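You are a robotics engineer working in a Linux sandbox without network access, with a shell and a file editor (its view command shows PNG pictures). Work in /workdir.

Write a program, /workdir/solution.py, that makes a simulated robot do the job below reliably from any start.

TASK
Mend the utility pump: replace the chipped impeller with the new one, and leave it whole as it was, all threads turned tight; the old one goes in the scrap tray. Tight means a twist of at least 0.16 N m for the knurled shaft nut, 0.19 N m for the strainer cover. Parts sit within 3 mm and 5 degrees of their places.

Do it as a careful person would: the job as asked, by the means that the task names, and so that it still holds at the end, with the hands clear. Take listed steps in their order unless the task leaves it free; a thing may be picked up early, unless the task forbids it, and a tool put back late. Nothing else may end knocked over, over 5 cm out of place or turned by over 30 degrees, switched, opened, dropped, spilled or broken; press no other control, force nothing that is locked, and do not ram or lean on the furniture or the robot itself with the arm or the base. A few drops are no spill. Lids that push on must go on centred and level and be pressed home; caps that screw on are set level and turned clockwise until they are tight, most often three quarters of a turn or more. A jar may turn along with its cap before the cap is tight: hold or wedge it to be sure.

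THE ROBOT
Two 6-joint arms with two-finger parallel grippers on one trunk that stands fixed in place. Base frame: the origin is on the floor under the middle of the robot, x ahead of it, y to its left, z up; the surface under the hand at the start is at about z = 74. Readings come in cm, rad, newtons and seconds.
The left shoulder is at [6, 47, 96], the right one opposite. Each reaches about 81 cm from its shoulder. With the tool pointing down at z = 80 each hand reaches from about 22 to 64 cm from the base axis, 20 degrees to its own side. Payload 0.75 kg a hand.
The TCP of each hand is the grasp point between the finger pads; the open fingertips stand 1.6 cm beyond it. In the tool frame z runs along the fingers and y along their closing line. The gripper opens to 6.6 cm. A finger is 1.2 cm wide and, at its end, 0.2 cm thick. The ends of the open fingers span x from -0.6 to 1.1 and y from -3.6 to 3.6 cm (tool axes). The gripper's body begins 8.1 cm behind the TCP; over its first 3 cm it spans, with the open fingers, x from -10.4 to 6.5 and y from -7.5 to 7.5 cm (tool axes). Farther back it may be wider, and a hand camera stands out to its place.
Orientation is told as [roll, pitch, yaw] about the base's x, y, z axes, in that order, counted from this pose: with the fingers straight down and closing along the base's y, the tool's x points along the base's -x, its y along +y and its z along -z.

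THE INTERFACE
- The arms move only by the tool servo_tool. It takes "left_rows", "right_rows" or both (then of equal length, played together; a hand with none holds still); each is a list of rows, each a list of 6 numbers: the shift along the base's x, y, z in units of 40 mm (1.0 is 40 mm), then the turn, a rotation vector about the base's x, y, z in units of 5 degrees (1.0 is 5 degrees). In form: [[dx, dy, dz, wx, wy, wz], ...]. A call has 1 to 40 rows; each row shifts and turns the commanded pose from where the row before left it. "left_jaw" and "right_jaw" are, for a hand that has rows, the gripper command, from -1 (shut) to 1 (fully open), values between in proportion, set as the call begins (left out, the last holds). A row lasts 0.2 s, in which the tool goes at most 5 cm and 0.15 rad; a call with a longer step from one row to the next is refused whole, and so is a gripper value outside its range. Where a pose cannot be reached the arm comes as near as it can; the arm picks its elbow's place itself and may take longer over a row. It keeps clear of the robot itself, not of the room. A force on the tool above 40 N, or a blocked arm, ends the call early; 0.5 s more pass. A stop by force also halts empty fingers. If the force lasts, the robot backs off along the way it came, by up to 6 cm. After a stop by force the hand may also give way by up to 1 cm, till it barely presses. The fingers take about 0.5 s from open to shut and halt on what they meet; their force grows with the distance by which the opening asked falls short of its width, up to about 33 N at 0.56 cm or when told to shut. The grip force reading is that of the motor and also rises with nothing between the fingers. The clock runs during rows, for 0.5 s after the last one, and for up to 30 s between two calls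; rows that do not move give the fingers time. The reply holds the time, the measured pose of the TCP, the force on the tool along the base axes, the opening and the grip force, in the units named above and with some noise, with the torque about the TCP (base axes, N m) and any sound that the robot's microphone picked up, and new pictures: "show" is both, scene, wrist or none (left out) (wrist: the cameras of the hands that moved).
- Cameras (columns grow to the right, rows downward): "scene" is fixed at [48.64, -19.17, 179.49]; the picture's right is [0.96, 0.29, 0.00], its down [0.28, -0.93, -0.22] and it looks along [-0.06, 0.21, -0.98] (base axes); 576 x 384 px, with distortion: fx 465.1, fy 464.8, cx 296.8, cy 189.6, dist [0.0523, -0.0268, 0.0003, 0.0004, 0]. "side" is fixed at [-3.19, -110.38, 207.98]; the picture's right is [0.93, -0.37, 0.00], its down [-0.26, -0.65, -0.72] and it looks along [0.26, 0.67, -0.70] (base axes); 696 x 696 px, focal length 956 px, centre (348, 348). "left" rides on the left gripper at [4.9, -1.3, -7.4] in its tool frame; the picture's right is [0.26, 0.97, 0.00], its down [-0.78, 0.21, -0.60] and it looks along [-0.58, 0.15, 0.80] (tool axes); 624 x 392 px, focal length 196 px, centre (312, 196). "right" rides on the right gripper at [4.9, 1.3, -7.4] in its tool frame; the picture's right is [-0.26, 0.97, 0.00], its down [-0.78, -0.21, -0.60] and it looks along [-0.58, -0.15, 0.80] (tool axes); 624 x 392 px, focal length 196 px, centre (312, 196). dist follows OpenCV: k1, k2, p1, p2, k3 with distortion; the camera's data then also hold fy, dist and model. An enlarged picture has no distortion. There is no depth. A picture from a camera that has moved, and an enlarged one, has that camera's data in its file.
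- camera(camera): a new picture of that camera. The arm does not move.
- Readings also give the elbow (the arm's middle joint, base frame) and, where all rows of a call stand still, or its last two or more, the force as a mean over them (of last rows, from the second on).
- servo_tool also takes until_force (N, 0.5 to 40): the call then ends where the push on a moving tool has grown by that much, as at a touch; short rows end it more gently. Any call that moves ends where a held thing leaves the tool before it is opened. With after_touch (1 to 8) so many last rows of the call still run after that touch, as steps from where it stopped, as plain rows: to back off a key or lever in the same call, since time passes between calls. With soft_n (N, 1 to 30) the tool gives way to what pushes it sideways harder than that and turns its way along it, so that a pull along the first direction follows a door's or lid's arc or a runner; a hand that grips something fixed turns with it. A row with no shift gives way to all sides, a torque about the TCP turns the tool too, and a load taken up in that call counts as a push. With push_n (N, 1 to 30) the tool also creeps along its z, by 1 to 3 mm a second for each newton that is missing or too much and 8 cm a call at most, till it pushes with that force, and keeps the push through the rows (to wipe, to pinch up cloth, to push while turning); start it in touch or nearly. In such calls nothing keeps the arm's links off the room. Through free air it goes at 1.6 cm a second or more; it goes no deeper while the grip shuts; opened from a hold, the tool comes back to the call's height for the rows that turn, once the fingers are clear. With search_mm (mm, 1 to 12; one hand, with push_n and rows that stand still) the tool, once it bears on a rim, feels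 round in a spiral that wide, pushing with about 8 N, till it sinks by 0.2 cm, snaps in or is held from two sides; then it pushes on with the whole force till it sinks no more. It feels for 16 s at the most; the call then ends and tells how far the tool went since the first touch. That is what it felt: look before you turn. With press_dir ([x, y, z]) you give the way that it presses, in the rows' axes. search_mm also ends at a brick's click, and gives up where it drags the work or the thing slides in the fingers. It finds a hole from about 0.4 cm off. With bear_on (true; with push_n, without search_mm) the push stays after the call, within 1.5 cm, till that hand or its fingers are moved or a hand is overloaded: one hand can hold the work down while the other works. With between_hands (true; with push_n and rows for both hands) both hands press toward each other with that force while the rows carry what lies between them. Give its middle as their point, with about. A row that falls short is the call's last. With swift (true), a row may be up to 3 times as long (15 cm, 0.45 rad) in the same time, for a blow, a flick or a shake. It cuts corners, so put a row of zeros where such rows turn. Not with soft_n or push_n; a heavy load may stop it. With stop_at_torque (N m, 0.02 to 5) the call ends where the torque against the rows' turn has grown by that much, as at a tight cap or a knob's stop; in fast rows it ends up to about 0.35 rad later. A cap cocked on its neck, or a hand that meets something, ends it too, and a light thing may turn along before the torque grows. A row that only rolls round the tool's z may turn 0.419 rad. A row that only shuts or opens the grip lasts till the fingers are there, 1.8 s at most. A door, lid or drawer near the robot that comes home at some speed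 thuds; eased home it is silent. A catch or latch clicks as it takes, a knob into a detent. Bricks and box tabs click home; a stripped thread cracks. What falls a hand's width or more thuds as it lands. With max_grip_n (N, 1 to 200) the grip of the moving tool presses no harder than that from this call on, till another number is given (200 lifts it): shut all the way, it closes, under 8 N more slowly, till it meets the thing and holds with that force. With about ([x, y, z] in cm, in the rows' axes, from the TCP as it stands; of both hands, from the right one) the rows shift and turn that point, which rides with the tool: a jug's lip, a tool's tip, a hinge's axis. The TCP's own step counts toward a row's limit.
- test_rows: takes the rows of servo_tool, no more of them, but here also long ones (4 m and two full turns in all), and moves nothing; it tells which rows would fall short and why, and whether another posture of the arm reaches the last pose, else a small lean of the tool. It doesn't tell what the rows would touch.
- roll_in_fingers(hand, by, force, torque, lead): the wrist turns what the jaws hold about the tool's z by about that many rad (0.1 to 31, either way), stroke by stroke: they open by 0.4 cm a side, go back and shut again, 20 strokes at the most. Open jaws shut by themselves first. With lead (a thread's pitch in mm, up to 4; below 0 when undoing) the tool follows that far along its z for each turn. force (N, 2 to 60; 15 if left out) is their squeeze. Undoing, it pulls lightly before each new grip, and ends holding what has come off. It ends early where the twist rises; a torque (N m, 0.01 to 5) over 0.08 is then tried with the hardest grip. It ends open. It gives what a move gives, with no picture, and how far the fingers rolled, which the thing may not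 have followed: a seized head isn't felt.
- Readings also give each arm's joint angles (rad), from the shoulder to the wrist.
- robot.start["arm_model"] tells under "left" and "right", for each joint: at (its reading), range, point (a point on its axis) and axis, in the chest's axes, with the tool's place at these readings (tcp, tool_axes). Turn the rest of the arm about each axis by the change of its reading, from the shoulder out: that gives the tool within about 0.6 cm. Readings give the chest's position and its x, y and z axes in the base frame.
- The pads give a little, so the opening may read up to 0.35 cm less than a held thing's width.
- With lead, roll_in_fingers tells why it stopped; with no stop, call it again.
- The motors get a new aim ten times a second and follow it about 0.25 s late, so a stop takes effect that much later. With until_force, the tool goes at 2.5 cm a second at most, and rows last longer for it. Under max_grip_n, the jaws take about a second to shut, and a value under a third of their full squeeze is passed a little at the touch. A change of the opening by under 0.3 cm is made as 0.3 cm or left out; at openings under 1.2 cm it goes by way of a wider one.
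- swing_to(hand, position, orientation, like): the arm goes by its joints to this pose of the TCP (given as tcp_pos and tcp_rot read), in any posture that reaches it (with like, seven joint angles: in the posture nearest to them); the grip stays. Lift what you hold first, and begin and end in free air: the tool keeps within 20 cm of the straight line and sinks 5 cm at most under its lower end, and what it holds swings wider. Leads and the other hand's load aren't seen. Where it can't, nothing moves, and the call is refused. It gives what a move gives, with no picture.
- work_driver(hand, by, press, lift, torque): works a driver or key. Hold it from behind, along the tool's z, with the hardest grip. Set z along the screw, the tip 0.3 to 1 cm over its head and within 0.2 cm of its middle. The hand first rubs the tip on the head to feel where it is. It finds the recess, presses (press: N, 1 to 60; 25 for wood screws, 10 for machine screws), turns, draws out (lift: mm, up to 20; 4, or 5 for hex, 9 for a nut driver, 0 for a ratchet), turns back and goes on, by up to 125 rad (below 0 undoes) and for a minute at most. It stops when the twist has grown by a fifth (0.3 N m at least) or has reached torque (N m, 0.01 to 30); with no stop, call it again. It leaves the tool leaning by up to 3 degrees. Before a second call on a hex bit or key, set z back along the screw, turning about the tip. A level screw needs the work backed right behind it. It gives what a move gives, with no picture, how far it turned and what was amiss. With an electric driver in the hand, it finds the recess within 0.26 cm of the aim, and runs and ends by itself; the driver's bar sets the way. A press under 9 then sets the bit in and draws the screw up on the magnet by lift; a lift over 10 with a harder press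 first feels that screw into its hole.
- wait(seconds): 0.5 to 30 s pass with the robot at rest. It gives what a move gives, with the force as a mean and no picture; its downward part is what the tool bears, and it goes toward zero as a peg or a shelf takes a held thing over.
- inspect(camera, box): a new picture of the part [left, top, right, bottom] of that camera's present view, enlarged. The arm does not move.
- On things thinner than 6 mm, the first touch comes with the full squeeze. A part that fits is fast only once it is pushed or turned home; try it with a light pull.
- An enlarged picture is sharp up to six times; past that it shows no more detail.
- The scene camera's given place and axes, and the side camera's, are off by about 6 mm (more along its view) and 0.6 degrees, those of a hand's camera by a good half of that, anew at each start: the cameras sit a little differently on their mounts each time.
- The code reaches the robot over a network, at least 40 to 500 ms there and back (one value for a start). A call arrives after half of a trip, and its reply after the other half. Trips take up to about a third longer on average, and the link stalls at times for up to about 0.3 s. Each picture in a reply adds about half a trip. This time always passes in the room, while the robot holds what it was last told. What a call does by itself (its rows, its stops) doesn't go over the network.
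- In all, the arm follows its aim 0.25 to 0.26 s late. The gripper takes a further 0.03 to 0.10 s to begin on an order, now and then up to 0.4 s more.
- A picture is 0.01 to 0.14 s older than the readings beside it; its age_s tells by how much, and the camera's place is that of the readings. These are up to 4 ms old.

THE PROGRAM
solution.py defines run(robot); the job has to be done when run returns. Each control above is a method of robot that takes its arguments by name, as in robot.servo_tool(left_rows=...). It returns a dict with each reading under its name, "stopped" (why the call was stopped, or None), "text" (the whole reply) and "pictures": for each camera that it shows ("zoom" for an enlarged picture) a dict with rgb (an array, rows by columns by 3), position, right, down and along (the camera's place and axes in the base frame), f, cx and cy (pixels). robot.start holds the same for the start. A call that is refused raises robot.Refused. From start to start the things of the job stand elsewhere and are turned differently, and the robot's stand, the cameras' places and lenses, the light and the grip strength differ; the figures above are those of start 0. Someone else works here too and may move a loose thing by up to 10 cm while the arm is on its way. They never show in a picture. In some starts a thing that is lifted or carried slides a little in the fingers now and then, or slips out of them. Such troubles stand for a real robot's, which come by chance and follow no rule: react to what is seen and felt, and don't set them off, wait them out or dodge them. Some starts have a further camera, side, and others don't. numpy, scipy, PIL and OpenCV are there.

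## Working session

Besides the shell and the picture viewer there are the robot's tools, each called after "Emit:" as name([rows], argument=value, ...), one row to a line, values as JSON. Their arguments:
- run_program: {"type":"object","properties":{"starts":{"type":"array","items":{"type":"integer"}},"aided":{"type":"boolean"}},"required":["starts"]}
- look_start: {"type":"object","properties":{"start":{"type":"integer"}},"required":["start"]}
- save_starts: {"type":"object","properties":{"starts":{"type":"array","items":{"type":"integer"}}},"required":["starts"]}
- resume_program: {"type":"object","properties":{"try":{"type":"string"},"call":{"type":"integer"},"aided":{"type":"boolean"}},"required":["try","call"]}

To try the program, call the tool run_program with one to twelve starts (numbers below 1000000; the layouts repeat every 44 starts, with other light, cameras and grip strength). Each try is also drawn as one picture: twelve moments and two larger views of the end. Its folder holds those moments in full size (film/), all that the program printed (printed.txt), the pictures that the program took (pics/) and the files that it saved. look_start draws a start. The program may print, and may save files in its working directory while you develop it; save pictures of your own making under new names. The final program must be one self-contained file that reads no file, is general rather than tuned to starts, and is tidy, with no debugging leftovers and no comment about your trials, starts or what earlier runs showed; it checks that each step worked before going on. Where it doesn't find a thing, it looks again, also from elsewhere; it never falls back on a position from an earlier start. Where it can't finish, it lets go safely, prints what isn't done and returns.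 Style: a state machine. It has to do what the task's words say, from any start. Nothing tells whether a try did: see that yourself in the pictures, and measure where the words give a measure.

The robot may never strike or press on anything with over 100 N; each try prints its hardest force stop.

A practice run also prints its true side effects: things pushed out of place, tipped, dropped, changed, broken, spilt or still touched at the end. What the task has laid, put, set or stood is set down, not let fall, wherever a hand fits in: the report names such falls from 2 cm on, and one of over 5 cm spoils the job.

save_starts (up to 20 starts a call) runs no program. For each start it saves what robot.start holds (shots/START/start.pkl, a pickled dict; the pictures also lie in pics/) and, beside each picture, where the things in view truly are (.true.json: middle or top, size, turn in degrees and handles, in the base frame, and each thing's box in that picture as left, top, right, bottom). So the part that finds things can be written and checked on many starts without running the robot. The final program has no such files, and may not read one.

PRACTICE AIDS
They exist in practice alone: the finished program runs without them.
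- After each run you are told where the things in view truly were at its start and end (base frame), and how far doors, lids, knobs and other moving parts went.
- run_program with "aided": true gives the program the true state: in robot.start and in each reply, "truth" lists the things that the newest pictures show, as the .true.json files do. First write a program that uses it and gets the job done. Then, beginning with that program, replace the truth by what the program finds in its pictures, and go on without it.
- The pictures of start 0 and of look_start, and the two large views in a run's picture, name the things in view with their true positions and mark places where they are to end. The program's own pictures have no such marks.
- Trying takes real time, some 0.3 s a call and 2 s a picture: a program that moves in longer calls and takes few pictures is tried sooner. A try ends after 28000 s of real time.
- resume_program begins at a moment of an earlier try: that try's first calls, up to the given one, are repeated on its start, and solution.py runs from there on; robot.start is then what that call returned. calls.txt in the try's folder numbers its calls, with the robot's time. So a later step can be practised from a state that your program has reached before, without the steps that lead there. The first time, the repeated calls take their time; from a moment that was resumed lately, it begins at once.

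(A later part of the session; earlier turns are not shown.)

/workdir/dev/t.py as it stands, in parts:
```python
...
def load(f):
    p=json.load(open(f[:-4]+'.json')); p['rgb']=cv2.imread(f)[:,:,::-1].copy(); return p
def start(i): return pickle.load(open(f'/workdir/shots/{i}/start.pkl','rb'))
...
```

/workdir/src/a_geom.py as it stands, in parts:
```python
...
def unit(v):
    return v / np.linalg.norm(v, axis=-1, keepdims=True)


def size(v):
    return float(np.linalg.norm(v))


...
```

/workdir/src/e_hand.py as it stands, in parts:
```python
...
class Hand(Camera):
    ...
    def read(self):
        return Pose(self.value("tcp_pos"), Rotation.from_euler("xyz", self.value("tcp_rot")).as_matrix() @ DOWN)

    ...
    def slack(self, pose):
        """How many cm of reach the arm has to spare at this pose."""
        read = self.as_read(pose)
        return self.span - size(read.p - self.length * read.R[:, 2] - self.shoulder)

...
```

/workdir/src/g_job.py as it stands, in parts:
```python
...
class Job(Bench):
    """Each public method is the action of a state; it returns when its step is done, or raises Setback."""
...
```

View /workdir/runs/027_start0/film.png

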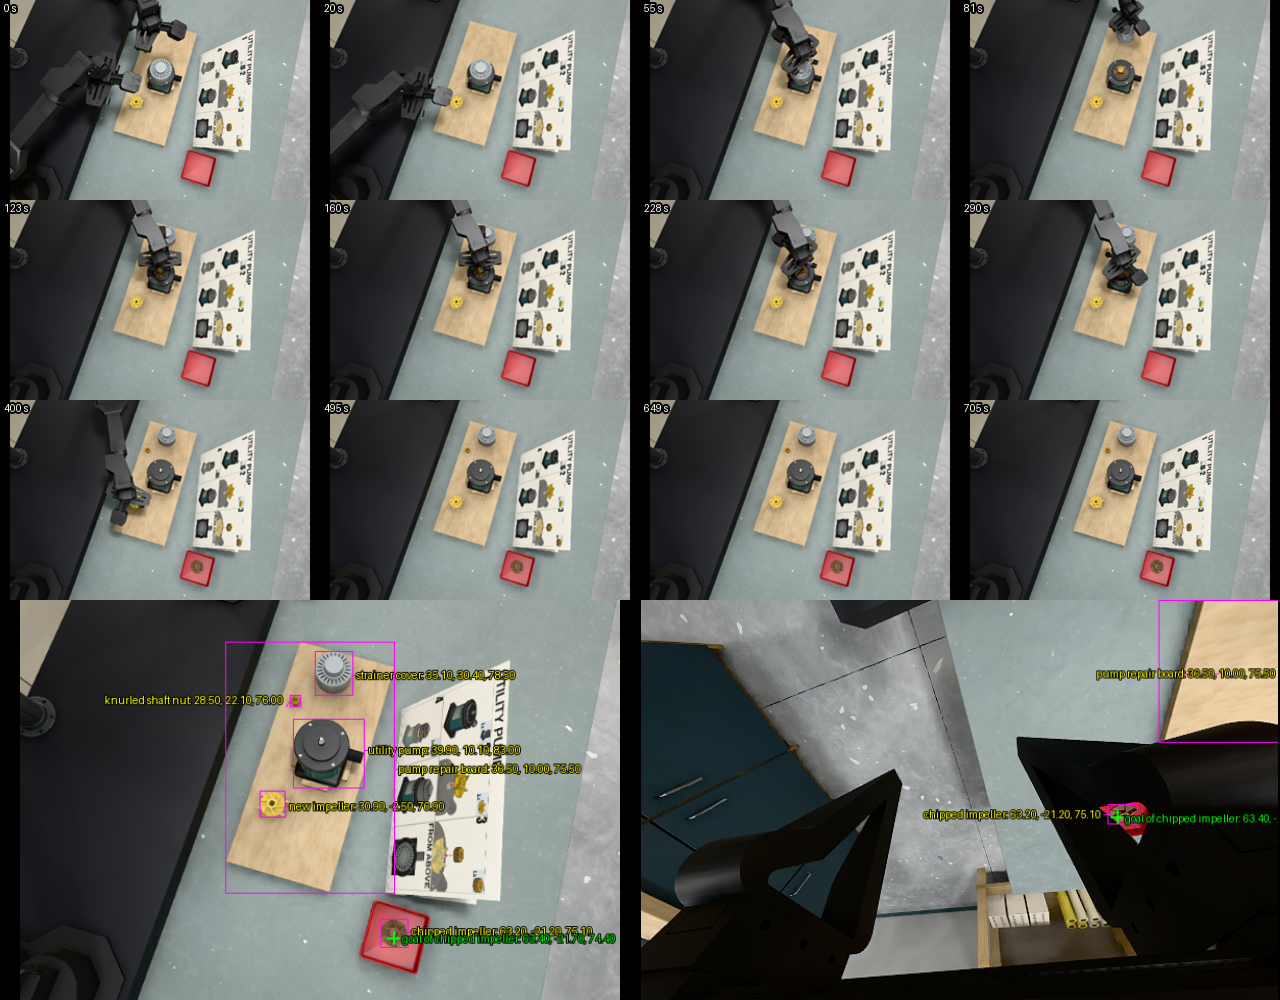

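```bash
cd /workdir && sed -n 151,290p runs/027_start0/trace.txt | cut -c1-200
```

```text
185 t300     fit_board [14  0 10 19] d[-0.8  -0.19 -0.22] [-0.7  0.4  0.6] err[0.6 0.8 0.4]
186 t302    go [1]  l [ 28.34 -10.11  82.31] y-99 [-3.9 -4.8] F[ 1. -2.  3.] Mz-0.05 w5.48 | [28.6, -9.9, 81.1] [80.1, 82.1] y-160.0 t6
187 t302     fit_thing chipped impeller [ 28.56 -10.11  80.31] y-70 t6.1 [ 1 10  2 14 14  1 46 29 30] sh0.73 | [28.6, -9.9, 81.1] [80.1, 82.1] y-160.0 t6
187 t302    level [0]  l [ 28.34 -10.11  82.31] y-99 [-3.9 -4.8] F[ 1. -2.  3.] Mz-0.05 w5.48 | [28.6, -9.9, 81.1] [80.1, 82.1] y-160.0 t6
201 t318    lower [14] -0.20 l [ 28.22 -10.47  77.2 ] y-98 [-5.7 -5.5] F[  4. -11.  12.] Mz-0.07 w5.48 | [28.6, -10.2, 76.2] [75.4, 76.9] y-160.0 t2
202 t321    let_go [1]  l [27.86 -9.07 77.37] y-98 [-1.6 -3.8] F[ 1. -2. -6.] Mz0.07 w6.59 
202 t321 STATE fetch old real 327
203 t323    go [1]  l [ 27.85  -9.57 103.21] y-97 [-15.3  -9.7] F[-4. 12. -2.] Mz0.04 w6.59 
204 t328    go [1]  l [ 30.17  46.44 104.2 ] y0 [0.1 1. ] F[ 3. -1.  2.] Mz0.1 w6.59 
205 t331    go [1]  r [ 28.2  -14.1  104.85] y79 [19.1 -2. ] F[-4. -6. -3.] Mz-0.04 w6.59 
206 t333    go [1]  r [ 28.22 -13.92  89.45] y80 [19.9 -2.5] F[0. 1. 5.] Mz-0.01 w6.59 
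207 t333     fit_board [21 26 50 49] d[0.12 0.79 0.54] [ 1.4  0.6 -0.9] err[0.1 0.4 0.1]
209 t333     fit_thing chipped impeller [ 28.56 -10.47  75.63] y-10 t0.2 [14  1 14 14  2  4 42 29 30] sh0.74 | [28.6, -10.2, 76.1] [75.4, 76.7] y-160.0 t0
210 t335    go [1]  r [ 28.01 -11.07  89.64] y79 [19.6 -2.3] F[-4. -7. -1.] Mz0.03 w6.59 
211 t337    go [1]  r [ 28.14 -10.85  82.86] y79 [20.1 -2.5] F[-0.  0.  4.] Mz0.0 w6.59 
212 t338    level [1]  r [ 28.24 -10.86  82.78] y79 [19.8 -3.3] F[3. 1. 2.] Mz0.11 w6.59 
213 t338     fit_thing chipped impeller [ 28.88 -10.62  75.51] y-10 t0.3 [13  9 13 13  2  2 44 28 29] sh0.75 | [28.6, -10.2, 76.1] [75.4, 76.7] y-160.0 t0
213 t338    level [0]  r [ 28.24 -10.86  82.78] y79 [19.8 -3.3] F[3. 1. 2.] Mz0.11 w6.59 
217 t344    settle [4] True r [ 28.94 -10.65  79.41] y79 [19.3 -3.1] F[-5. -6.  3.] Mz-0.03 w6.59 
218 t344     fit_thing chipped impeller [ 28.93 -10.47  75.47] y-11 t0.0 [14  6 13 13  3  2 34 27 30] sh0.70 | [28.6, -10.2, 76.1] [75.4, 76.7] y-160.0 t0
218 t344    level [0]  r [ 28.94 -10.65  79.41] y79 [19.3 -3.1] F[-5. -6.  3.] Mz-0.03 w6.59 
225 t352    settle [7] True r [ 28.97 -10.53  77.52] y79 [19.6 -3.3] F[3. 3. 1.] Mz0.03 w6.59 
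226 t353    grab [1] True r [ 28.95 -10.55  77.5 ] y79 [19.4 -3.3] F[2. 2. 0.] Mz0.09 w5.48 | [28.5, -10.2, 76.1] [75.4, 76.8] y-161.0 t0
228 t355     fit_thing chipped impeller [ 28.64 -10.86  78.6 ] y-11 t1.1 [10  8 13 14  1  6 28 27 30] sh0.68 | [28.3, -10.6, 79.2] [78.5, 79.9] y-161.0 t1
228 t355    _well_held [0] True  
228 t355 STATE scrap old real 347
229 t356    go [1]  r [ 27.9  -11.47  86.88] y79 [17.2 -0.6] F[-1.  1. -6.] Mz0.04 w5.48 | [27.6, -11.2, 85.4] [84.5, 86.2] y-161.0 t3
230 t359    go [1]  r [ 32.66 -35.1   87.94] y25 [  9.6 -16.8] F[ 6.  4. -1.] Mz-0.02 w5.48 | [32.7, -35.2, 86.8] [86.0, 87.6] y145.0 t2
231 t362    go [1]  r [ 60.87 -23.37  87.36] y25 [  9.5 -16.5] F[-14.  -7.  -1.] Mz0.09 w5.48 | [60.9, -23.3, 86.2] [85.4, 87.1] y144.0 t3
233 t362     fit_thing scrap tray [ 63.88 -20.95  73.95] y1 t0.2 [ 0 12  7 13] sh0.68 | [63.9, -21.5, 74.4] None y-91.0 tNone
234 t364    go [1]  r [ 63.33 -21.3   87.1 ] y25 [  9.4 -16.4] F[-18.  -8.   0.] Mz0.1 w5.48 | [63.3, -21.2, 86.0] [85.2, 86.8] y143.0 t3
235 t365    go [1]  r [ 63.25 -21.37  82.89] y24 [  9.6 -17.1] F[ 2. -0.  3.] Mz-0.03 w5.48 | [63.2, -21.2, 81.8] [81.0, 82.6] y144.0 t2
236 t365     fit_thing scrap tray [ 63.52 -21.22  73.67] y0 t0.5 [ 2 11  0 16] sh0.88 | [63.9, -21.5, 74.4] None y-91.0 tNone
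237 t366    go [1]  r [ 62.67 -21.58  79.92] y24 [  9.6 -17.1] F[1. 1. 3.] Mz-0.05 w5.48 | [62.7, -21.4, 78.8] [78.0, 79.6] y144.0 t2
238 t366     fit_thing chipped impeller [ 62.74 -21.48  77.87] y-66 t0.9 [11  8  9 14  4  4 27 29 30] sh0.68 | [62.7, -21.4, 78.8] [78.0, 79.6] y144.0 t2
238 t366    level [0]  r [ 62.67 -21.58  79.92] y24 [  9.6 -17.1] F[1. 1. 3.] Mz-0.05 w5.48 | [62.7, -21.4, 78.8] [78.0, 79.6] y144.0 t2
248 t378    lower [10] 0.07 r [ 63.77 -21.28  76.19] y25 [ 10.1 -17.8] F[-12.  -5.   7.] Mz0.02 w5.48 | [63.7, -21.0, 75.1] [74.4, 75.9] y144.0 t1
249 t381    let_go [1]  r [ 62.89 -21.63  77.5 ] y25 [  8.8 -15.3] F[11.  3. -6.] Mz0.09 w6.59 
250 t382    go [1]  r [ 61.59 -21.82  85.61] y25 [  8.7 -12.8] F[ 5.  3. -5.] Mz-0.1 w6.59 
252 t384    go [1]  r [ 60.81 -23.62  86.3 ] y25 [  9.  -13.2] F[18.  8. -2.] Mz-0.08 w6.59 
253 t384     fit_thing scrap tray [ 63.46 -21.06  73.83] y1 t3.4 [18 14 10 18] sh0.79 | [63.4, -21.7, 74.4] None y-90.0 tNone
254 t384     fit_thing chipped impeller [ 63.22 -20.6   74.44] y-64 t2.6 [14  3 14 14  0  1 47 30 30] sh0.75 | [63.2, -21.2, 75.1] [74.4, 75.7] y145.0 t0
255 t386    go [1]  r [ 59.96 -23.9   93.79] y25 [  9.  -10.6] F[ 0.  1. -4.] Mz0.02 w6.59 
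257 t390    go [1]  r [ 33.14 -34.85  96.04] y24 [0.9 0.7] F[8. 3. 0.] Mz0.03 w6.59 
257 t390 STATE fetch new real 376
258 t392    go [1]  r [ 32.76 -35.01 103.91] y25 [1.4 2.2] F[-1.  1. -4.] Mz-0.05 w6.59 
259 t393    go [1]  r [ 29.9  -47.16 104.72] y0 [1.1 0.2] F[7. 0. 2.] Mz-0.02 w6.59 
260 t398    go [1]  l [ 31.42  -4.53 103.37] y-90 [-8.5 -4.6] F[-5. 13. -4.] Mz0.08 w6.59 
261 t400    go [1]  l [31.38 -4.06 90.05] y-91 [1.2 0.1] F[ 1. -2.  4.] Mz-0.12 w6.59 
262 t400     fit_board [17  0 16 41] d[ 0.25  0.03 -0.2 ] [-0.  -0.4 -0.2] err[0.4 0.5 0.2]
264 t400     fit_thing new impeller [30.2  -3.48 74.96] y26 t0.1 [ 5  0  8  2  0  2 10 12 10] sh0.24 | [31.0, -2.5, 76.9] [76.2, 77.5] y-90.0 t0
265 t402    go [1]  l [ 31.26  -4.47 101.62] y-91 [-6.4 -3.5] F[ 0. -3. -4.] Mz0.1 w6.59 
267 t408    go [1]  l [ 29.94  46.81 102.69] y-0 [0.2 0.9] F[ 7. -1.  2.] Mz0.07 w6.59 
269 t408     fit_thing new impeller [30.79 -2.42 76.18] y0 t0.4 [14 14 14 14 14 14 52 28 30] sh0.95 | [31.0, -2.5, 76.9] [76.2, 77.5] y-90.0 t0
270 t412    go [1]  l [ 30.99  -4.16 100.67] y-90 [-6.5 -3.7] F[-8. 17. -6.] Mz0.08 w6.59 
272 t416    go [1]  l [31.21 -4.21 88.68] y-91 [ 1.  -0.1] F[ 0. -0.  4.] Mz-0.11 w6.59 
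273 t416     fit_board [17  0 13 40] d[ 0.03 -0.01  0.01] [ 0.  -0.2 -0.2] err[0.4 0.4 0.2]
275 t416     fit_thing new impeller [30.04 -3.49 75.02] y26 t0.2 [ 5  2  4  5  2  3 14  5 11] sh0.25 | [31.0, -2.5, 76.9] [76.2, 77.5] y-90.0 t0
275 t416 STATE re-lay new real 391
276 t417    go [1]  l [31.24 -4.15 88.59] y-91 [1.  0.2] F[ 2. -2.  3.] Mz-0.07 w6.59 
277 t417     fit_board [18  0 15 41] d[ 0.02 -0.01 -0.01] [-0.1  0.  -0.1] err[0.3 0.4 0.2]
279 t417     fit_thing new impeller [30.8  -3.06 74.74] y2 t0.3 [12 11  0  7 10  1 10  4  6] sh0.30 | [31.0, -2.5, 76.9] [76.2, 77.5] y-90.0 t0
280 t419    go [1]  l [ 31.13  -4.32 100.39] y-91 [-6.4 -3.8] F[ 3. -7. -2.] Mz-0.05 w6.59 
282 t425    go [1]  l [ 29.79  46.55 101.84] y-0 [0.3 1.2] F[ 7. -2.  2.] Mz0.11 w6.59 
284 t425     fit_thing new impeller [30.79 -2.42 76.18] y0 t0.4 [14 14 14 14 14 14 52 29 30] sh0.96 | [31.0, -2.5, 76.9] [76.2, 77.5] y-90.0 t0
285 t430    go [1]  l [31.16 -4.06 98.59] y-90 [-5.6 -3.2] F[-8. 17. -4.] Mz0.12 w6.59 
287 t433    go [1]  l [31.01 -4.07 87.6 ] y-90 [0.9 0.1] F[ 2. -1.  3.] Mz-0.07 w6.59 
288 t433     fit_board [16  0 13 40] d[-0.   -0.04  0.01] [ 0.  -0.1  0. ] err[0.4 0.4 0.2]
290 t433     fit_thing new impeller [30.9  -2.6  76.42] y1 t0.2 [14 12 14 14 14 14 52 30 30] sh0.95 | [31.0, -2.5, 76.9] [76.2, 77.5] y-90.0 t0
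290 t433 STATE fetch new real 404
291 t435    go [1]  l [31.   -4.03 87.44] y-90 [1.4 0.4] F[-7. 16.  0.] Mz-0.05 w6.59 
292 t435     fit_board [16  0 14 40] d[-0.02  0.03 -0.04] [ 0.1 -0.  -0. ] err[0.3 0.4 0.2]
294 t435     fit_thing new impeller [30.87 -3.02 75.31] y-1 t0.6 [ 9  9  7  8 13  7  8  4  9] sh0.36 | [31.0, -2.5, 76.9] [76.2, 77.5] y-90.0 t0
295 t437    go [1]  l [30.83 -4.04 99.16] y-90 [-5.7 -3.4] F[ 1. -1. -4.] Mz0.08 w6.59 
297 t443    go [1]  l [ 29.64  47.02 100.61] y-0 [0.4 1.3] F[ 6. -1.  2.] Mz-0.02 w6.59 
299 t443     fit_thing new impeller [30.79 -2.43 76.19] y0 t0.3 [14 14 14 14 14 14 54 28 30] sh0.96 | [31.0, -2.5, 76.9] [76.2, 77.5] y-90.0 t0
300 t448    go [1]  l [30.99 -3.84 96.29] y-90 [-4.3 -2.5] F[-2.  4.  0.] Mz0.1 w6.59 
302 t452    go [1]  l [30.81 -3.7  86.15] y-90 [1.3 0.4] F[-3. 11.  2.] Mz-0.08 w6.59 
303 t452     fit_board [16  0 14 40] d[ 0.04 -0.   -0.04] [-0.  -0.  -0.1] err[0.3 0.4 0.2]
305 t452     fit_thing new impeller [30.89 -2.57 76.4 ] y1 t0.1 [13 13 14 14 13 14 50 29 30] sh0.93 | [31.0, -2.5, 76.9] [76.2, 77.5] y-90.0 t0
306 t454    go [1]  l [30.63 -2.71 78.97] y-90 [ 0.6 -0.2] F[ 2. -1.  5.] Mz0.01 w6.59 
306 t454    level [0]  l [30.63 -2.71 78.97] y-90 [ 0.6 -0.2] F[ 2. -1.  5.] Mz0.01 w6.59 
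307 t454     fit_thing new impeller [31.47 -2.69 76.71] y2 t1.4 [ 2  8  8  2 14  0 17  8  6] sh0.33 | [31.2, -2.5, 77.5] [76.1, 78.9] y-90.0 t16
307 t454 STATE re-lay new real 417
308 t456    go [1]  l [30.16 -1.79 84.57] y-90 [3.7 0.9] F[ 1.  0. -5.] Mz0.02 w6.59 
310 t459    go [1]  l [31.   -3.89 86.4 ] y-90 [1.5 0.2] F[-2.  6.  1.] Mz-0.02 w6.59 
311 t459     fit_board [17  0 13 40] d[ 0.01 -0.01  0.04] [ 0. -0. -0.] err[0.3 0.4 0.2]
313 t459     fit_thing new impeller [31.01 -3.07 75.01] y3 t0.3 [ 0 10  4  2  7 12 19  3  7] sh0.31 | [31.0, -2.5, 76.9] [76.2, 77.5] y-89.0 t0
314 t461    go [1]  l [30.71 -3.51 98.47] y-90 [-5.6 -3.6] F[  7. -14.   1.] Mz0.01 w6.59 
316 t468    go [1]  l [ 29.69  47.35 100.32] y0 [0.3 1.2] F[ 4. -2.  2.] Mz0.11 w6.59 
318 t468     fit_thing new impeller [30.77 -2.44 76.25] y2 t0.3 [14 14 14 14 14 14 51 28 30] sh0.95 | [31.0, -2.5, 76.9] [76.2, 77.5] y-89.0 t0
319 t473    go [1]  l [31.12 -3.55 96.04] y-88 [-4.2 -2.3] F[-7. 16. -3.] Mz0.06 w6.59 
321 t476    go [1]  l [30.94 -3.74 86.72] y-89 [ 0.7 -0. ] F[ 1. -1.  3.] Mz-0.11 w6.59 
322 t476     fit_board [15  0 12 41] d[-0.03 -0.01  0.05] [0.1 0.  0. ] err[0.4 0.4 0.2]
324 t476     fit_thing new impeller [30.89 -2.67 76.08] y2 t1.1 [13 13 14 14 14 14 42 16 30] sh0.83 | [31.0, -2.5, 76.9] [76.2, 77.5] y-89.0 t0
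324 t476 STATE fetch new real 432
325 t478    go [1]  l [30.96 -3.72 86.01] y-89 [1.4 0.5] F[-7. 15.  0.] Mz-0.07 w6.59 
326 t478     fit_board [16  0 12 41] d[-0.01 -0.01 -0.09] [-0.2  0.  -0. ] err[0.3 0.4 0.2]
328 t478     fit_thing new impeller [30.87 -2.57 76.41] y2 t0.2 [13 13 14 14 14 14 55 29 30] sh0.96 | [31.0, -2.5, 76.9] [76.2, 77.5] y-89.0 t0
329 t480    go [1]  l [30.21 -1.97 78.62] y-90 [1.4 0.2] F[ 2. -1.  1.] Mz-0.07 w6.59 
330 t481    level [1]  l [30.29 -1.99 78.05] y-89 [ 0.5 -0.1] F[ 4. -6. -2.] Mz-0.16 w6.59 
331 t481     fit_thing new impeller [30.97 -3.23 76.91] y30 t0.7 [ 2  4  6  5  4  2 15 10  8] sh0.28 | [31.9, -2.5, 78.2] [75.9, 80.6] y-88.0 t39
331 t481 STATE re-lay new real 436
332 t483    go [1]  l [29.76 -0.86 84.98] y-89 [3.1 1.1] F[ 4. -8. -4.] Mz0.05 w6.59 
334 t486    go [1]  l [30.78 -3.33 86.4 ] y-89 [1.7 0.5] F[-7. 16.  0.] Mz-0.12 w6.59 
335 t486     fit_board [15  0 13 41] d[0.01 0.05 0.01] [ 0.1  0.  -0. ] err[0.3 0.4 0.2]
337 t486     fit_thing new impeller [30.7  -2.72 75.1 ] y3 t0.5 [ 7 12 12  9  9 11 18  7  9] sh0.46 | [30.9, -2.5, 76.9] [76.2, 77.5] y-86.0 t0
338 t488    go [1]  l [30.38 -2.71 98.06] y-89 [-3.9 -2.8] F[ 1. -2. -4.] Mz0.08 w6.59 
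340 t495    go [1]  l [ 29.57  47.08 100.22] y-0 [0.4 1.1] F[ 6. -1.  4.] Mz0.08 w6.59 
342 t495     fit_thing new impeller [30.66 -2.44 76.18] y4 t0.3 [14 14 14 14 14 14 54 29 30] sh0.97 | [30.9, -2.5, 76.9] [76.2, 77.5] y-86.0 t0
343 t500    go [1]  l [30.92 -3.73 95.83] y-86 [-3.8 -2.1] F[-8. 16. -2.] Mz0.08 w6.59 
345 t503    go [1]  l [30.8  -3.82 86.16] y-87 [1.  0.1] F[ 2. -3.  3.] Mz-0.09 w6.59 
346 t503     fit_board [16  0 11 43] d[ 0.   -0.06  0.06] [ 0.1 -0.1  0.1] err[0.3 0.4 0.3]
348 t503     fit_thing new impeller [30.71 -2.66 75.1 ] y3 t0.4 [ 8 12 12  9  7  9 21  9 10] sh0.48 | [30.9, -2.5, 76.9] [76.2, 77.5] y-86.0 t0
348 t503 STATE re-lay new real 452
349 t505    go [1]  l [30.76 -3.64 86.04] y-87 [1.2 0.5] F[-4. 10.  1.] Mz-0.09 w6.59 
350 t505     fit_board [15  0 12 43] d[-0.01 -0.   -0.09] [-0.1  0.  -0. ] err[0.3 0.4 0.2]
352 t505     fit_thing new impeller [30.72 -2.66 75.29] y3 t0.5 [ 6 13 13  9  4  9 19 10 10] sh0.46 | [30.9, -2.5, 76.9] [76.2, 77.5] y-86.0 t0
353 t507    go [1]  l [30.43 -3.16 97.83] y-86 [-4.8 -3. ] F[ 1. -1. -4.] Mz0.07 w6.59 
355 t514    go [1]  l [ 29.75  47.05 100.18] y-0 [0.4 1.1] F[ 6. -2.  2.] Mz0.06 w6.59 
357 t514     fit_thing new impeller [30.65 -2.43 76.15] y4 t0.3 [14 14 14 14 14 14 53 29 30] sh0.96 | [30.9, -2.5, 76.9] [76.2, 77.5] y-86.0 t0
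358 t519    go [1]  l [30.77 -3.62 95.86] y-86 [-3.7 -2.2] F[-8. 15. -3.] Mz0.11 w6.59 
360 t522    go [1]  l [30.75 -3.68 86.21] y-87 [0.8 0.2] F[ 1. -0.  3.] Mz-0.05 w6.59 
361 t522     fit_board [15  0 10 43] d[-0.02 -0.01  0.02] [0.1 0.  0. ] err[0.4 0.4 0.3]
363 t522     fit_thing new impeller [30.72 -2.67 75.01] y3 t0.5 [ 8 12 12  8 11  9 20  8 11] sh0.49 | [30.9, -2.5, 76.9] [76.2, 77.5] y-86.0 t0
363 t522 STATE re-lay new real 464
364 t524    go [1]  l [30.74 -3.64 86.17] y-87 [0.8 0.1] F[ 0. -0.  3.] Mz-0.09 w6.59 
365 t524     fit_board [15  0 11 43] d[ 0.01 -0.01  0.02] [0.1 0.  0. ] err[0.4 0.4 0.2]
367 t524     fit_thing new impeller [30.7  -2.64 75.2 ] y3 t0.1 [ 6 13 13 10  7 10 21  8  5] sh0.46 | [30.9, -2.5, 76.9] [76.2, 77.5] y-86.0 t0
368 t526    go [1]  l [30.18 -3.16 97.77] y-86 [-5.  -3.1] F[ 1. -1. -4.] Mz0.09 w6.59 
370 t533    go [1]  l [29.55 47.   99.58] y-0 [0.5 1.2] F[ 4. -2.  2.] Mz0.13 w6.59 
372 t533     fit_thing new impeller [30.66 -2.43 76.17] y4 t0.3 [14 14 14 14 14 14 52 29 30] sh0.96 | [30.9, -2.5, 76.9] [76.2, 77.5] y-86.0 t0
373 t538    go [1]  l [30.65 -3.82 94.19] y-86 [-3.5 -2.2] F[-8. 16. -3.] Mz0.08 w6.59 
375 t542    go [1]  l [30.56 -3.63 85.44] y-86 [1.2 0.1] F[-1.  4.  3.] Mz-0.09 w6.59 
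376 t542     fit_board [15  0 10 43] d[ 0.01 -0.    0.01] [ 0.  -0.1 -0. ] err[0.3 0.4 0.2]
378 t542     fit_thing new impeller [30.73 -2.65 75.11] y3 t0.3 [ 7 12 11 11 10 11 18 10  6] sh0.47 | [30.9, -2.5, 76.9] [76.2, 77.5] y-86.0 t0
378 t542 STATE re-lay new real 476
379 t543    go [1]  l [30.56 -3.63 85.41] y-86 [1.1 0.2] F[-0.  4.  2.] Mz-0.08 w6.59 
380 t543     fit_board [15  0 10 43] d[ 0.03 -0.02 -0.02] [-0.1 -0.  -0.1] err[0.3 0.4 0.2]
382 t543     fit_thing new impeller [30.73 -2.67 75.11] y3 t1.3 [ 6 12 12 13  8 10 19  9  6] sh0.47 | [30.9, -2.5, 76.9] [76.2, 77.5] y-86.0 t0
```

```bash
cd /workdir && cat > dev/lg.py <<'E'
# lg.py run a b : the calls' readings
import sys,pickle,numpy as np,glob
np.set_printoptions(precision=2,suppress=True,linewidth=220)
d=glob.glob(f'/workdir/runs/{sys.argv[1]}*')[0]; L=pickle.load(open(d+'/log.pkl','rb')); a,b=int(sys.argv[2]),int(sys.argv[3]); key=sys.argv[4] if len(sys.argv)>4 else None
for e in L:
    if a<=e['n']<=b:
        k=e['k']; r=e['r']; h='right' if 'right_rows' in k or k.get('camera')=='right' else 'left'
        rows=np.array(k.get(h+'_rows',[[0]*6])); s=rows.sum(0)*[4,4,4,5,5,5]
        tr=[f"{t.get('centre')} t{t.get('tilt')} y{t.get('yaw')}" for t in r.get('truth',[]) if key and key in t['name']]
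        print(e['n'],e['name'][:5],h[0],len(rows),s,{x:y for x,y in k.items() if 'rows' not in x} or '','->',np.array(r[h+'_tcp_pos']),np.array(r[h+'_ft_force']).round(0),'Mz',r[h+'_moment'][2],'w',r[h+'_gripper_width'],*tr,(e['stopped'] or '')[:60])
E
python3 dev/lg.py 027 54 71 cover; python3 dev/lg.py 027 151 164 nut; sed -n 1,8p runs/027_start0/calls.txt; sed -n '255,259p' runs/027_start0/calls.txt | cut -c1-200
```

```text
54 servo l 2 [ 0.    0.    0.   -1.42  0.01 -1.47]  -> [34.22 29.07 86.94] [ 2. -2.  2.] Mz 0.03 w 4.11 [34.1, 29.6, 83.8] t1 y39.0 
55 servo l 5 [ 0.32  0.37 -1.2  -0.   -0.    0.  ]  -> [34.69 29.47 85.88] [-0. -1.  3.] Mz 0.05 w 4.11 [34.6, 30.0, 82.7] t1 y39.0 
56 servo l 5 [-0.06  0.05 -1.2   0.   -0.   -0.  ]  -> [34.62 29.54 84.7 ] [-0. -1.  3.] Mz 0.06 w 4.11 [34.5, 30.1, 81.5] t1 y39.0 
57 servo l 5 [-0.   -0.01 -1.2  -0.   -0.    0.  ]  -> [34.65 29.5  83.45] [-0. -1.  3.] Mz 0.07 w 4.11 [34.6, 30.0, 80.3] t1 y39.0 
58 servo l 3 [-0.01  0.05 -0.7   0.   -0.   -0.  ]  -> [34.58 29.62 82.77] [-0. -0.  3.] Mz 0.03 w 4.11 [34.5, 30.2, 79.6] t1 y39.0 
59 servo l 2 [ 0.04 -0.04 -0.36 -0.   -0.    0.  ]  -> [34.62 29.63 82.43] [ 0. -1.  4.] Mz -0.01 w 4.11 [34.5, 30.2, 79.2] t1 y39.0 
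60 servo l 2 [ 0.01 -0.05 -0.35  0.   -0.    0.  ]  -> [34.63 29.63 81.99] [ 0. -1.  4.] Mz 0.03 w 4.11 [34.6, 30.2, 78.8] t1 y39.0 
61 servo l 2 [ 0.   -0.05 -0.35  0.   -0.   -0.  ]  -> [34.67 29.59 81.73] [-1.  1.  6.] Mz -0.04 w 4.11 [34.6, 30.2, 78.5] t1 y39.0 
62 servo l 2 [-0.02 -0.03 -0.35 -0.   -0.    0.  ]  -> [34.71 29.58 81.67] [-1.  2. 13.] Mz -0.05 w 4.11 [34.6, 30.1, 78.5] t0 y39.0 
63 servo l 2 [-0.07 -0.01 -0.35  0.   -0.    0.  ]  -> [34.73 29.58 81.63] [-2.  3. 17.] Mz -0.03 w 4.11 [34.7, 30.1, 78.5] t0 y39.0 
64 servo l 2 [ 0.    0.   -0.35 -0.   -0.    0.  ]  -> [34.77 29.58 81.59] [-5.  4. 30.] Mz -0.13 w 4.07 [34.7, 30.1, 78.5] t0 y39.0 
65 servo l 2 [ 0.    0.   -0.35  0.   -0.    0.  ]  -> [34.9  29.47 81.47] [-5.  5. 30.] Mz -0.05 w 4.07 [34.8, 30.0, 78.5] t0 y41.0 
66 servo l 3 [-0.28  0.1  -0.35 -0.   -0.    0.  ]  -> [34.95 29.42 81.33] [-3.  4. 34.] Mz 0.02 w 4.07 [34.8, 30.0, 78.5] t0 y41.0 
67 servo l 3 [-0.37  0.17 -0.35  0.   -0.    0.  ]  -> [34.91 29.44 81.38] [-2.  0.  4.] Mz 0.14 w 4.07 [34.8, 30.0, 78.5] t0 y41.0 stopped in row 3 (left hand): the force on the tool passed i
68 servo l 2 [ 0.    0.   -0.35  0.    0.   -0.  ]  -> [34.91 29.44 81.38] [-3.  1.  8.] Mz 0.05 w 4.07 [34.8, 30.0, 78.5] t0 y41.0 
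69 servo l 2 [ 0.    0.   -0.35 -0.    0.   -0.  ]  -> [34.96 29.43 81.37] [-4.  2. 18.] Mz 0.19 w 4.07 [34.9, 30.0, 78.5] t0 y41.0 
70 servo l 3 [ 0.    0.    0.42 -0.    0.   -0.  ]  -> [34.96 29.42 81.38] [-4.  1.  8.] Mz 0.13 w 4.07 [34.9, 30.0, 78.5] t0 y41.0 
71 servo l 9 [ 0.  0.  4. -0.  0. -0.] {'left_jaw': 0.7575757575757576} -> [34.5  29.59 84.54] [ 0. -1. -6.] Mz 0.02 w 5.77 [35.1, 30.4, 78.5] t0 y40.0 
151 servo l 2 [ 0.    0.    0.   -0.69  1.45 -0.26]  -> [28.16 20.77 82.33] [-3.  2.  2.] Mz 0.05 w 2.07 [28.3, 21.5, 81.2] t1 y106.0 
152 servo l 5 [ 0.06  0.33 -1.2   0.    0.    0.  ]  -> [28.26 21.1  81.32] [ 1. -1.  4.] Mz 0.08 w 2.07 [28.4, 21.8, 80.2] t1 y107.0 
153 servo l 5 [-0.02  0.07 -1.2   0.    0.    0.  ]  -> [28.22 21.15 80.16] [-0. -2.  3.] Mz 0.08 w 2.07 [28.4, 21.9, 79.0] t1 y107.0 
154 servo l 5 [ 0.01  0.03 -1.2   0.    0.    0.  ]  -> [28.22 21.29 78.96] [-1. -2.  4.] Mz 0.12 w 2.07 [28.4, 22.0, 77.8] t1 y107.0 
155 servo l 4 [ 0.01 -0.08 -0.83  0.    0.    0.  ]  -> [28.23 21.29 78.14] [-0. -0.  4.] Mz 0.06 w 2.07 [28.4, 22.0, 77.0] t1 y107.0 
156 servo l 3 [ 0.01 -0.08 -0.42  0.    0.    0.  ]  -> [28.19 21.35 77.54] [-2.  4.  3.] Mz -0.04 w 2.07 [28.4, 22.1, 76.4] t1 y107.0 
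157 servo l 2 [ 0.04 -0.13 -0.35 -0.    0.    0.  ]  -> [28.18 21.36 77.13] [-3.  5.  5.] Mz -0.02 w 2.07 [28.4, 22.1, 76.0] t1 y107.0 
158 servo l 2 [ 0.05 -0.14 -0.35  0.    0.   -0.  ]  -> [28.21 21.37 77.1 ] [-6.  9. 15.] Mz -0.03 w 2.07 [28.4, 22.1, 76.0] t0 y107.0 
159 servo l 2 [ 0.    0.   -0.35  0.    0.    0.  ]  -> [28.22 21.35 76.89] [-8. 10. 20.] Mz -0.06 w 2.07 [28.4, 22.1, 76.0] t0 y107.0 
160 servo l 2 [ 0.02 -0.14 -0.35  0.    0.    0.  ]  -> [28.24 21.35 76.88] [-8. 11. 28.] Mz -0.01 w 2.07 [28.4, 22.1, 76.0] t0 y107.0 
161 servo l 2 [ 0.    0.   -0.35  0.    0.    0.  ]  -> [28.29 21.3  76.91] [ 1. -2.  0.] Mz 0.02 w 2.07 [28.5, 22.1, 76.0] t0 y107.0 stopped in row 2 (left hand): the force on the tool passed i
162 servo l 2 [ 0.    0.   -0.35  0.   -0.   -0.  ]  -> [28.3 21.3 76.9] [-3.  2. 10.] Mz -0.01 w 2.07 [28.5, 22.1, 76.0] t0 y107.0 
163 servo l 3 [ 0.    0.    0.42 -0.    0.   -0.  ]  -> [28.29 21.29 76.9 ] [ 2. -3.  1.] Mz -0.08 w 2.07 [28.5, 22.1, 76.0] t0 y107.0 
164 servo l 9 [0. 0. 4. 0. 0. 0.] {'left_jaw': 0.09090909090909105} -> [27.87 21.74 80.3 ] [-1. -1. -6.] Mz 0.02 w 3.59 [28.5, 22.1, 76.0] t0 y107.0 
1 3.3 s servo_tool
2 6.9 s servo_tool
3 6.9 s camera
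4 9.0 s servo_tool
5 10.2 s servo_tool
6 10.3 s inspect
7 10.6 s camera
8 11.8 s servo_tool
255 386.1 s servo_tool
256 387.4 s servo_tool
257 390.2 s servo_tool
258 391.6 s servo_tool
259 393.4 s servo_tool
```

```bash
cd /workdir && python3 - <<'E'
import pickle,numpy as np
np.set_printoptions(precision=2,suppress=True,linewidth=220)
L={e['n']:e for e in pickle.load(open('runs/027_start0/log.pkl','rb'))}
for n in (202,265,260): print(n,L[n]['r']['text'][:900],'\n')
for n in list(range(183,205))+list(range(258,273)):
    e=L[n]
    if 'left_rows' in e['k']: print(n,(np.array(e['k']['left_rows']).sum(0)*[4,4,4,5,5,5]),np.array(e['r']['left_tcp_pos']),np.array(e['r']['left_tcp_rot'])*57.3,np.array(e['r']['left_joint angles']),np.array(e['r']['left_ft_force']).round())
print(pickle.load(open('runs/027_start0/start.pkl','rb'))['arm_model']['left'])
E
```

```text
202 t: 320.6
left_tcp_pos: [27.58, -9.91, 77.25]
left_tcp_rot: [0.122, -0.021, -1.756]
left_ft_force: [0.9, -2.3, -6.1]
left_moment: [-0.07, -0.05, 0.07]
left_gripper_width: 6.59
left_grip_force: 0.2
left_joint angles: [1.241, 1.15, 0.0, 0.611, -0.101, 1.302, -0.492]
left_elbow: [15.69, 18.8, 102.81]
right_tcp_pos: [29.9, -48.32, 104.57]
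right_tcp_rot: [-0.003, 0.091, -0.071]
right_ft_force: [0.6, -0.3, 1.1]
right_moment: [0.01, 0.04, 0.0]
right_gripper_width: 6.59
right_grip_force: 0.1
right_joint angles: [-0.052, -0.333, 0.0, 1.965, -0.002, 1.602, 0.017]
right_elbow: [1.8, -46.81, 126.29]
left joints allow a turn about the tool's z of: [2.443, -3.491]
chest position: [0.01, 0.01, 96.01]
chest axes: [[1.0, 0.0, 0.0], [0.0, 1.0, 0.0], [0.0, 0.0, 1.0]]
stops so far: 2, the hardest at 46 N 

265 t: 401.9
left_tcp_pos: [31.08, -5.26, 101.27]
left_tcp_rot: [0.122, -0.119, -1.637]
left_ft_force: [0.2, -3.1, -4.5]
left_moment: [-0.09, -0.08, 0.1]
left_gripper_width: 6.59
left_grip_force: 0.0
left_joint angles: [1.141, 0.831, 0.0, 0.431, -0.052, 1.719, -0.501]
left_elbow: [16.88, 23.19, 111.8]
right_tcp_pos: [29.94, -47.83, 104.64]
right_tcp_rot: [0.016, 0.106, -0.085]
right_ft_force: [4.9, 1.2, 0.8]
right_moment: [0.06, -0.09, -0.05]
right_gripper_width: 6.59
right_grip_force: 0.1
right_joint angles: [-0.052, -0.323, 0.0, 1.955, 0.019, 1.616, 0.035]
right_elbow: [2.09, -46.8, 126.3]
left joints allow a turn about the tool's z of: [2.443, -3.491]
chest position: [0.01, 0.01, 96.01]
chest axes: [[1.0, 0.0, 0.0], [0.0, 1.0, 0.0], [0.0, 0.0, 1.0]]
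stops so far: 2, the hardest at 46 N 

260 t: 397.8
left_tcp_pos: [31.14, -5.37, 103.25]
left_tcp_rot: [0.134, -0.157, -1.632]
left_ft_force: [-5.4, 12.9, -4.3]
left_moment: [-0.14, 0.04, 0.08]
left_gripper_width: 6.59
left_grip_force: 0.1
left_joint angles: [1.14, 0.829, 0.0, 0.37, -0.045, 1.742, -0.496]
left_elbow: [16.91, 23.3, 111.88]
right_tcp_pos: [29.97, -47.82, 104.66]
right_tcp_rot: [0.016, 0.105, -0.085]
right_ft_force: [5.9, 0.7, 1.8]
right_moment: [0.03, -0.11, 0.04]
right_gripper_width: 6.59
right_grip_force: 0.0
right_joint angles: [-0.051, -0.323, 0.0, 1.955, 0.021, 1.616, 0.035]
right_elbow: [2.09, -46.8, 126.3]
left joints allow a turn about the tool's z of: [2.443, -3.491]
chest position: [0.01, 0.01, 96.01]
chest axes: [[1.0, 0.0, 0.0], [0.0, 1.0, 0.0], [0.0, 0.0, 1.0]]
stops so far: 2, the hardest at 46 N 

183 [-10.   -20.05   0.5   -3.71 -13.87 -67.58] [ 28.41 -10.71  95.72] [  11.8    -8.59 -102.34] [ 1.23  0.96  0.    0.38 -0.1   1.56 -0.55] [-5. 15. -3.]
184 [ 0.    0.   -5.71  3.68  1.21  0.22] [ 28.53 -10.87  90.2 ] [   9.91   -5.62 -102.28] [ 1.23  1.04  0.    0.41 -0.1   1.52 -0.55] [-0.  0.  1.]
186 [-0.43 -0.19 -8.41  2.72  1.62  0.73] [ 28.06 -10.95  82.19] [   8.31   -3.21 -101.31] [ 1.24  1.12  0.    0.51 -0.1   1.39 -0.52] [ 1. -2.  3.]
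188 [-0.11  0.01 -1.2   0.   -0.   -0.  ] [ 28.01 -10.83  80.78] [   8.19   -3.04 -101.31] [ 1.24  1.13  0.    0.54 -0.1   1.36 -0.51] [-2.  8.  3.]
189 [-0.07 -0.09 -1.2  -0.    0.    0.  ] [ 28.01 -10.91  79.74] [   8.08   -3.04 -101.31] [ 1.24  1.15  0.    0.54 -0.1   1.34 -0.51] [-2.  7.  3.]
190 [-0.07 -0.02 -0.94  0.   -0.    0.  ] [ 28.01 -10.95  78.92] [   8.19   -3.27 -101.25] [ 1.24  1.15  0.    0.55 -0.1   1.32 -0.51] [ 1. -2.  3.]
191 [-0.07  0.01 -0.53  0.    0.    0.  ] [ 27.95 -10.87  78.23] [   8.19   -3.21 -101.25] [ 1.24  1.16  0.    0.57 -0.1   1.29 -0.5 ] [ 2. -3.  2.]
192 [-0.02 -0.05 -0.35  0.   -0.   -0.  ] [ 27.9  -10.69  77.76] [   7.91   -2.69 -101.19] [ 1.24  1.16  0.    0.57 -0.1   1.3  -0.5 ] [-6. 17.  2.]
193 [ 0.02 -0.21 -0.35  0.    0.    0.  ] [ 27.91 -10.98  77.38] [   8.02   -2.81 -101.19] [ 1.24  1.19  0.    0.53 -0.1   1.31 -0.5 ] [-6. 19.  3.]
194 [ 0.01  0.02 -0.35  0.    0.    0.  ] [ 27.99 -11.1   77.36] [   8.19   -3.09 -101.08] [ 1.24  1.19  0.    0.53 -0.1   1.3  -0.5 ] [0. 1. 5.]
195 [ 0.    0.   -0.35  0.    0.    0.  ] [ 27.99 -11.12  77.34] [   8.19   -3.09 -101.08] [ 1.24  1.19  0.    0.53 -0.1   1.3  -0.5 ] [-3. 14.  7.]
196 [ 0.    0.   -0.35  0.    0.    0.  ] [ 27.98 -11.25  77.2 ] [   8.37   -3.5  -101.19] [ 1.24  1.19  0.    0.53 -0.1   1.29 -0.5 ] [ 2. -5.  9.]
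197 [-0.05  0.26 -0.35  0.    0.    0.  ] [ 27.97 -11.32  77.07] [   8.71   -4.01 -101.19] [ 1.24  1.18  0.    0.56 -0.1   1.27 -0.5 ] [  4. -12.  11.]
198 [-0.05  0.33 -0.35 -0.    0.    0.  ] [ 27.94 -11.31  77.09] [   9.     -4.7  -101.42] [ 1.24  1.16  0.    0.61 -0.1   1.23 -0.5 ] [  5. -14.   9.]
199 [ 0.    0.   -0.35  0.    0.    0.  ] [ 27.95 -11.32  77.08] [   9.05   -4.7  -101.31] [ 1.24  1.16  0.    0.61 -0.1   1.23 -0.49] [  4. -11.  13.]
200 [ 0.    0.   -0.35  0.    0.    0.  ] [ 27.95 -11.32  77.08] [   9.17   -4.87 -101.42] [ 1.24  1.15  0.    0.62 -0.1   1.22 -0.49] [ 4. -9. 15.]
201 [0.   0.   0.42 0.   0.   0.  ] [ 27.94 -11.31  77.08] [   9.23   -4.93 -101.31] [ 1.24  1.15  0.    0.62 -0.1   1.22 -0.49] [  4. -11.  12.]
202 [0. 0. 4. 0. 0. 0.] [27.58 -9.91 77.25] [   6.99   -1.2  -100.62] [ 1.24  1.15  0.    0.61 -0.1   1.3  -0.49] [ 1. -2. -6.]
203 [  0.05   0.81  25.78 -12.97  -4.83  -0.07] [ 27.57 -10.41 103.09] [  14.9   -13.92 -101.99] [ 1.24  0.88  0.    0.3  -0.1   1.62 -0.53] [-4. 12. -2.]
204 [ 2.16 56.08  0.    4.92 25.03 95.82] [ 29.89  45.6  104.08] [-0.4  -1.89 -2.41] [ 0.05 -0.42  0.    2.05  0.01  1.48  0.01] [ 3. -1.  2.]
260 [  1.14 -51.32   0.08  -2.38 -14.02 -90.01] [ 31.14  -5.37 103.25] [  7.68  -9.   -93.51] [ 1.14  0.83  0.    0.37 -0.04  1.74 -0.5 ] [-5. 13. -4.]
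261 [  0.     0.   -13.75  10.58   4.64   0.48] [31.1  -4.9  89.93] [  2.81   0.69 -93.11] [ 1.14  0.92  0.    0.65 -0.05  1.57 -0.49] [ 1. -2.  4.]
265 [ 0.22  0.25 13.44 -9.66 -4.73 -0.64] [ 31.08  -5.26 101.27] [  6.99  -6.82 -93.8 ] [ 1.14  0.83  0.    0.43 -0.05  1.72 -0.5 ] [ 0. -3. -4.]
266 [ 0.    0.    2.39 -0.    0.    0.  ] [ 31.02  -5.06 103.91] [  7.74  -8.31 -93.8 ] [ 1.14  0.87  0.    0.26 -0.05  1.82 -0.51] [-4.  6. -0.]
267 [-1.25 51.12 -2.39  1.06 13.   90.11] [ 29.76  46.02 102.34] [-0.29 -2.41 -2.69] [ 0.04 -0.42  0.    2.11  0.01  1.41 -0.01] [ 7. -1.  2.]
270 [  1.13 -51.31  -1.32  -0.31 -11.38 -90.19] [ 30.81  -4.95 100.32] [  7.11  -6.99 -93.51] [ 1.14  0.76  0.    0.6  -0.05  1.62 -0.49] [-8. 17. -6.]
271 [ 0.    0.    2.02  0.   -0.    0.  ] [ 30.91  -5.19 102.36] [  7.11  -7.11 -93.28] [ 1.14  0.85  0.    0.35 -0.05  1.77 -0.49] [-6. 12. -3.]
272 [  0.     0.   -14.38   8.4    3.66   0.44] [31.03 -5.   88.33] [  3.44   0.52 -93.28] [ 1.14  0.91  0.    0.71 -0.06  1.5  -0.48] [ 0. -0.  4.]
{'at': [0.8971, 0.24993, 0.00017, 1.30603, 0.00035, 1.60727, 0.89361], 'range': [[-3.05433, 3.05433], [-1.81514, 1.22173], [0.0, 0.0], [0.03491, 3.10669], [-3.05433, 3.05433], [-1.8326, 2.19911], [-3.05433, 3.05433]], 'point': [[6.0, 47.0, -4.8], [6.0, 47.0, 0.0], [6.0, 47.0, 0.0], [14.23, 36.69, 27.6], [26.7, 21.06, 27.89], [32.94, 13.25, 28.04], [32.8, 13.42, 17.57]], 'axis': [[0.0, 0.0, -1.0], [0.7816, 0.6238, 0.0], [0.0, 0.0, 0.0], [0.7816, 0.6238, 0.0], [-0.6237, 0.7815, -0.0149], [0.7816, 0.6238, -0.0004], [0.0137, -0.0166, 0.9998]], 'slides': [False, False, False, False, False, False, False], 'tcp': [32.67, 13.58, 8.07], 'tool_axes': [[-0.9999, 0.0027, 0.013], [0.0029, 0.9999, 0.0166], [-0.013, 0.0166, -0.9998]]}
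```

```bash
cd /workdir && python3 - <<'E'
exec(open('/workdir/dev/t.py').read())
L=pickle.load(open('runs/027_start0/log.pkl','rb'))
class R: Refused=Exception
r=R(); r.start=pickle.load(open('runs/027_start0/start.pkl','rb')); j=Job(r); h=j.hands[0]
m=r.start['arm_model']['left']; P=np.array(m['point']); L1=size(P[3]-P[1]); L2=size(P[5]-P[3]); a0=np.arccos(unit(P[3]-P[1])@unit(P[5]-P[3])); print(L1,L2,a0-m['at'][3],h.span,h.length)
for e in L:
    if e['n'] in (36,84,183,184,186,190,199,202,203,260,261,265,266,270,271,272):
        j.link.readings=e['r']; q=e['r']['left_joint angles']; a=q[3]+a0-m['at'][3]
        print(e['n'],'model slack %.2f'%h.slack(h.read),'by q4 %.2f'%(h.span-np.sqrt(L1**2+L2**2+2*L1*L2*np.cos(a))),q[1])
# force readings in free motion
F=[]
for e in L:
    for s in ('left','right'):
        if s+'_rows' in e['k'] and 'push_n' not in e['k']:
            d=np.array(e['k'][s+'_rows']).sum(0)[:3]*4
            if d[2]<-0.1: F.append((e['n'],e['r'][s+'_ft_force'][2]))
print([f for f in F if f[1]>5.5]); print(np.percentile([f[1] for f in F],[5,25,50,75]))
E
```

```text
30.590668511819093 29.994854558740567 -0.19577315873652568 60.58552592474813 19.974551309831416
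36 model slack 9.08 by q4 9.10 0.487
84 model slack 9.54 by q4 9.53 0.51
183 model slack 0.26 by q4 0.26 0.962
184 model slack 0.37 by q4 0.36 1.037
186 model slack 0.73 by q4 0.73 1.122
190 model slack 0.98 by q4 0.96 1.154
199 model slack 1.27 by q4 1.30 1.157
202 model slack 1.31 by q4 1.30 1.15
203 model slack 0.12 by q4 0.08 0.881
260 model slack 0.22 by q4 0.23 0.829
261 model slack 1.54 by q4 1.53 0.915
265 model slack 0.44 by q4 0.42 0.831
266 model slack 0.04 by q4 0.03 0.874
270 model slack 1.26 by q4 1.23 0.757
271 model slack 0.20 by q4 0.18 0.853
272 model slack 2.00 by q4 2.01 0.909
[(61, 5.8), (62, 13.2), (63, 16.8), (64, 30.0), (65, 30.3), (66, 34.0), (68, 8.0), (69, 17.6), (158, 15.4), (159, 20.3), (160, 28.1), (162, 10.1), (195, 7.2), (196, 9.0), (197, 11.1), (198, 9.4), (199, 13.0), (200, 15.0), (245, 6.0), (246, 8.6), (247, 11.1)]
[-2.8  2.1  3.   3.8]
```

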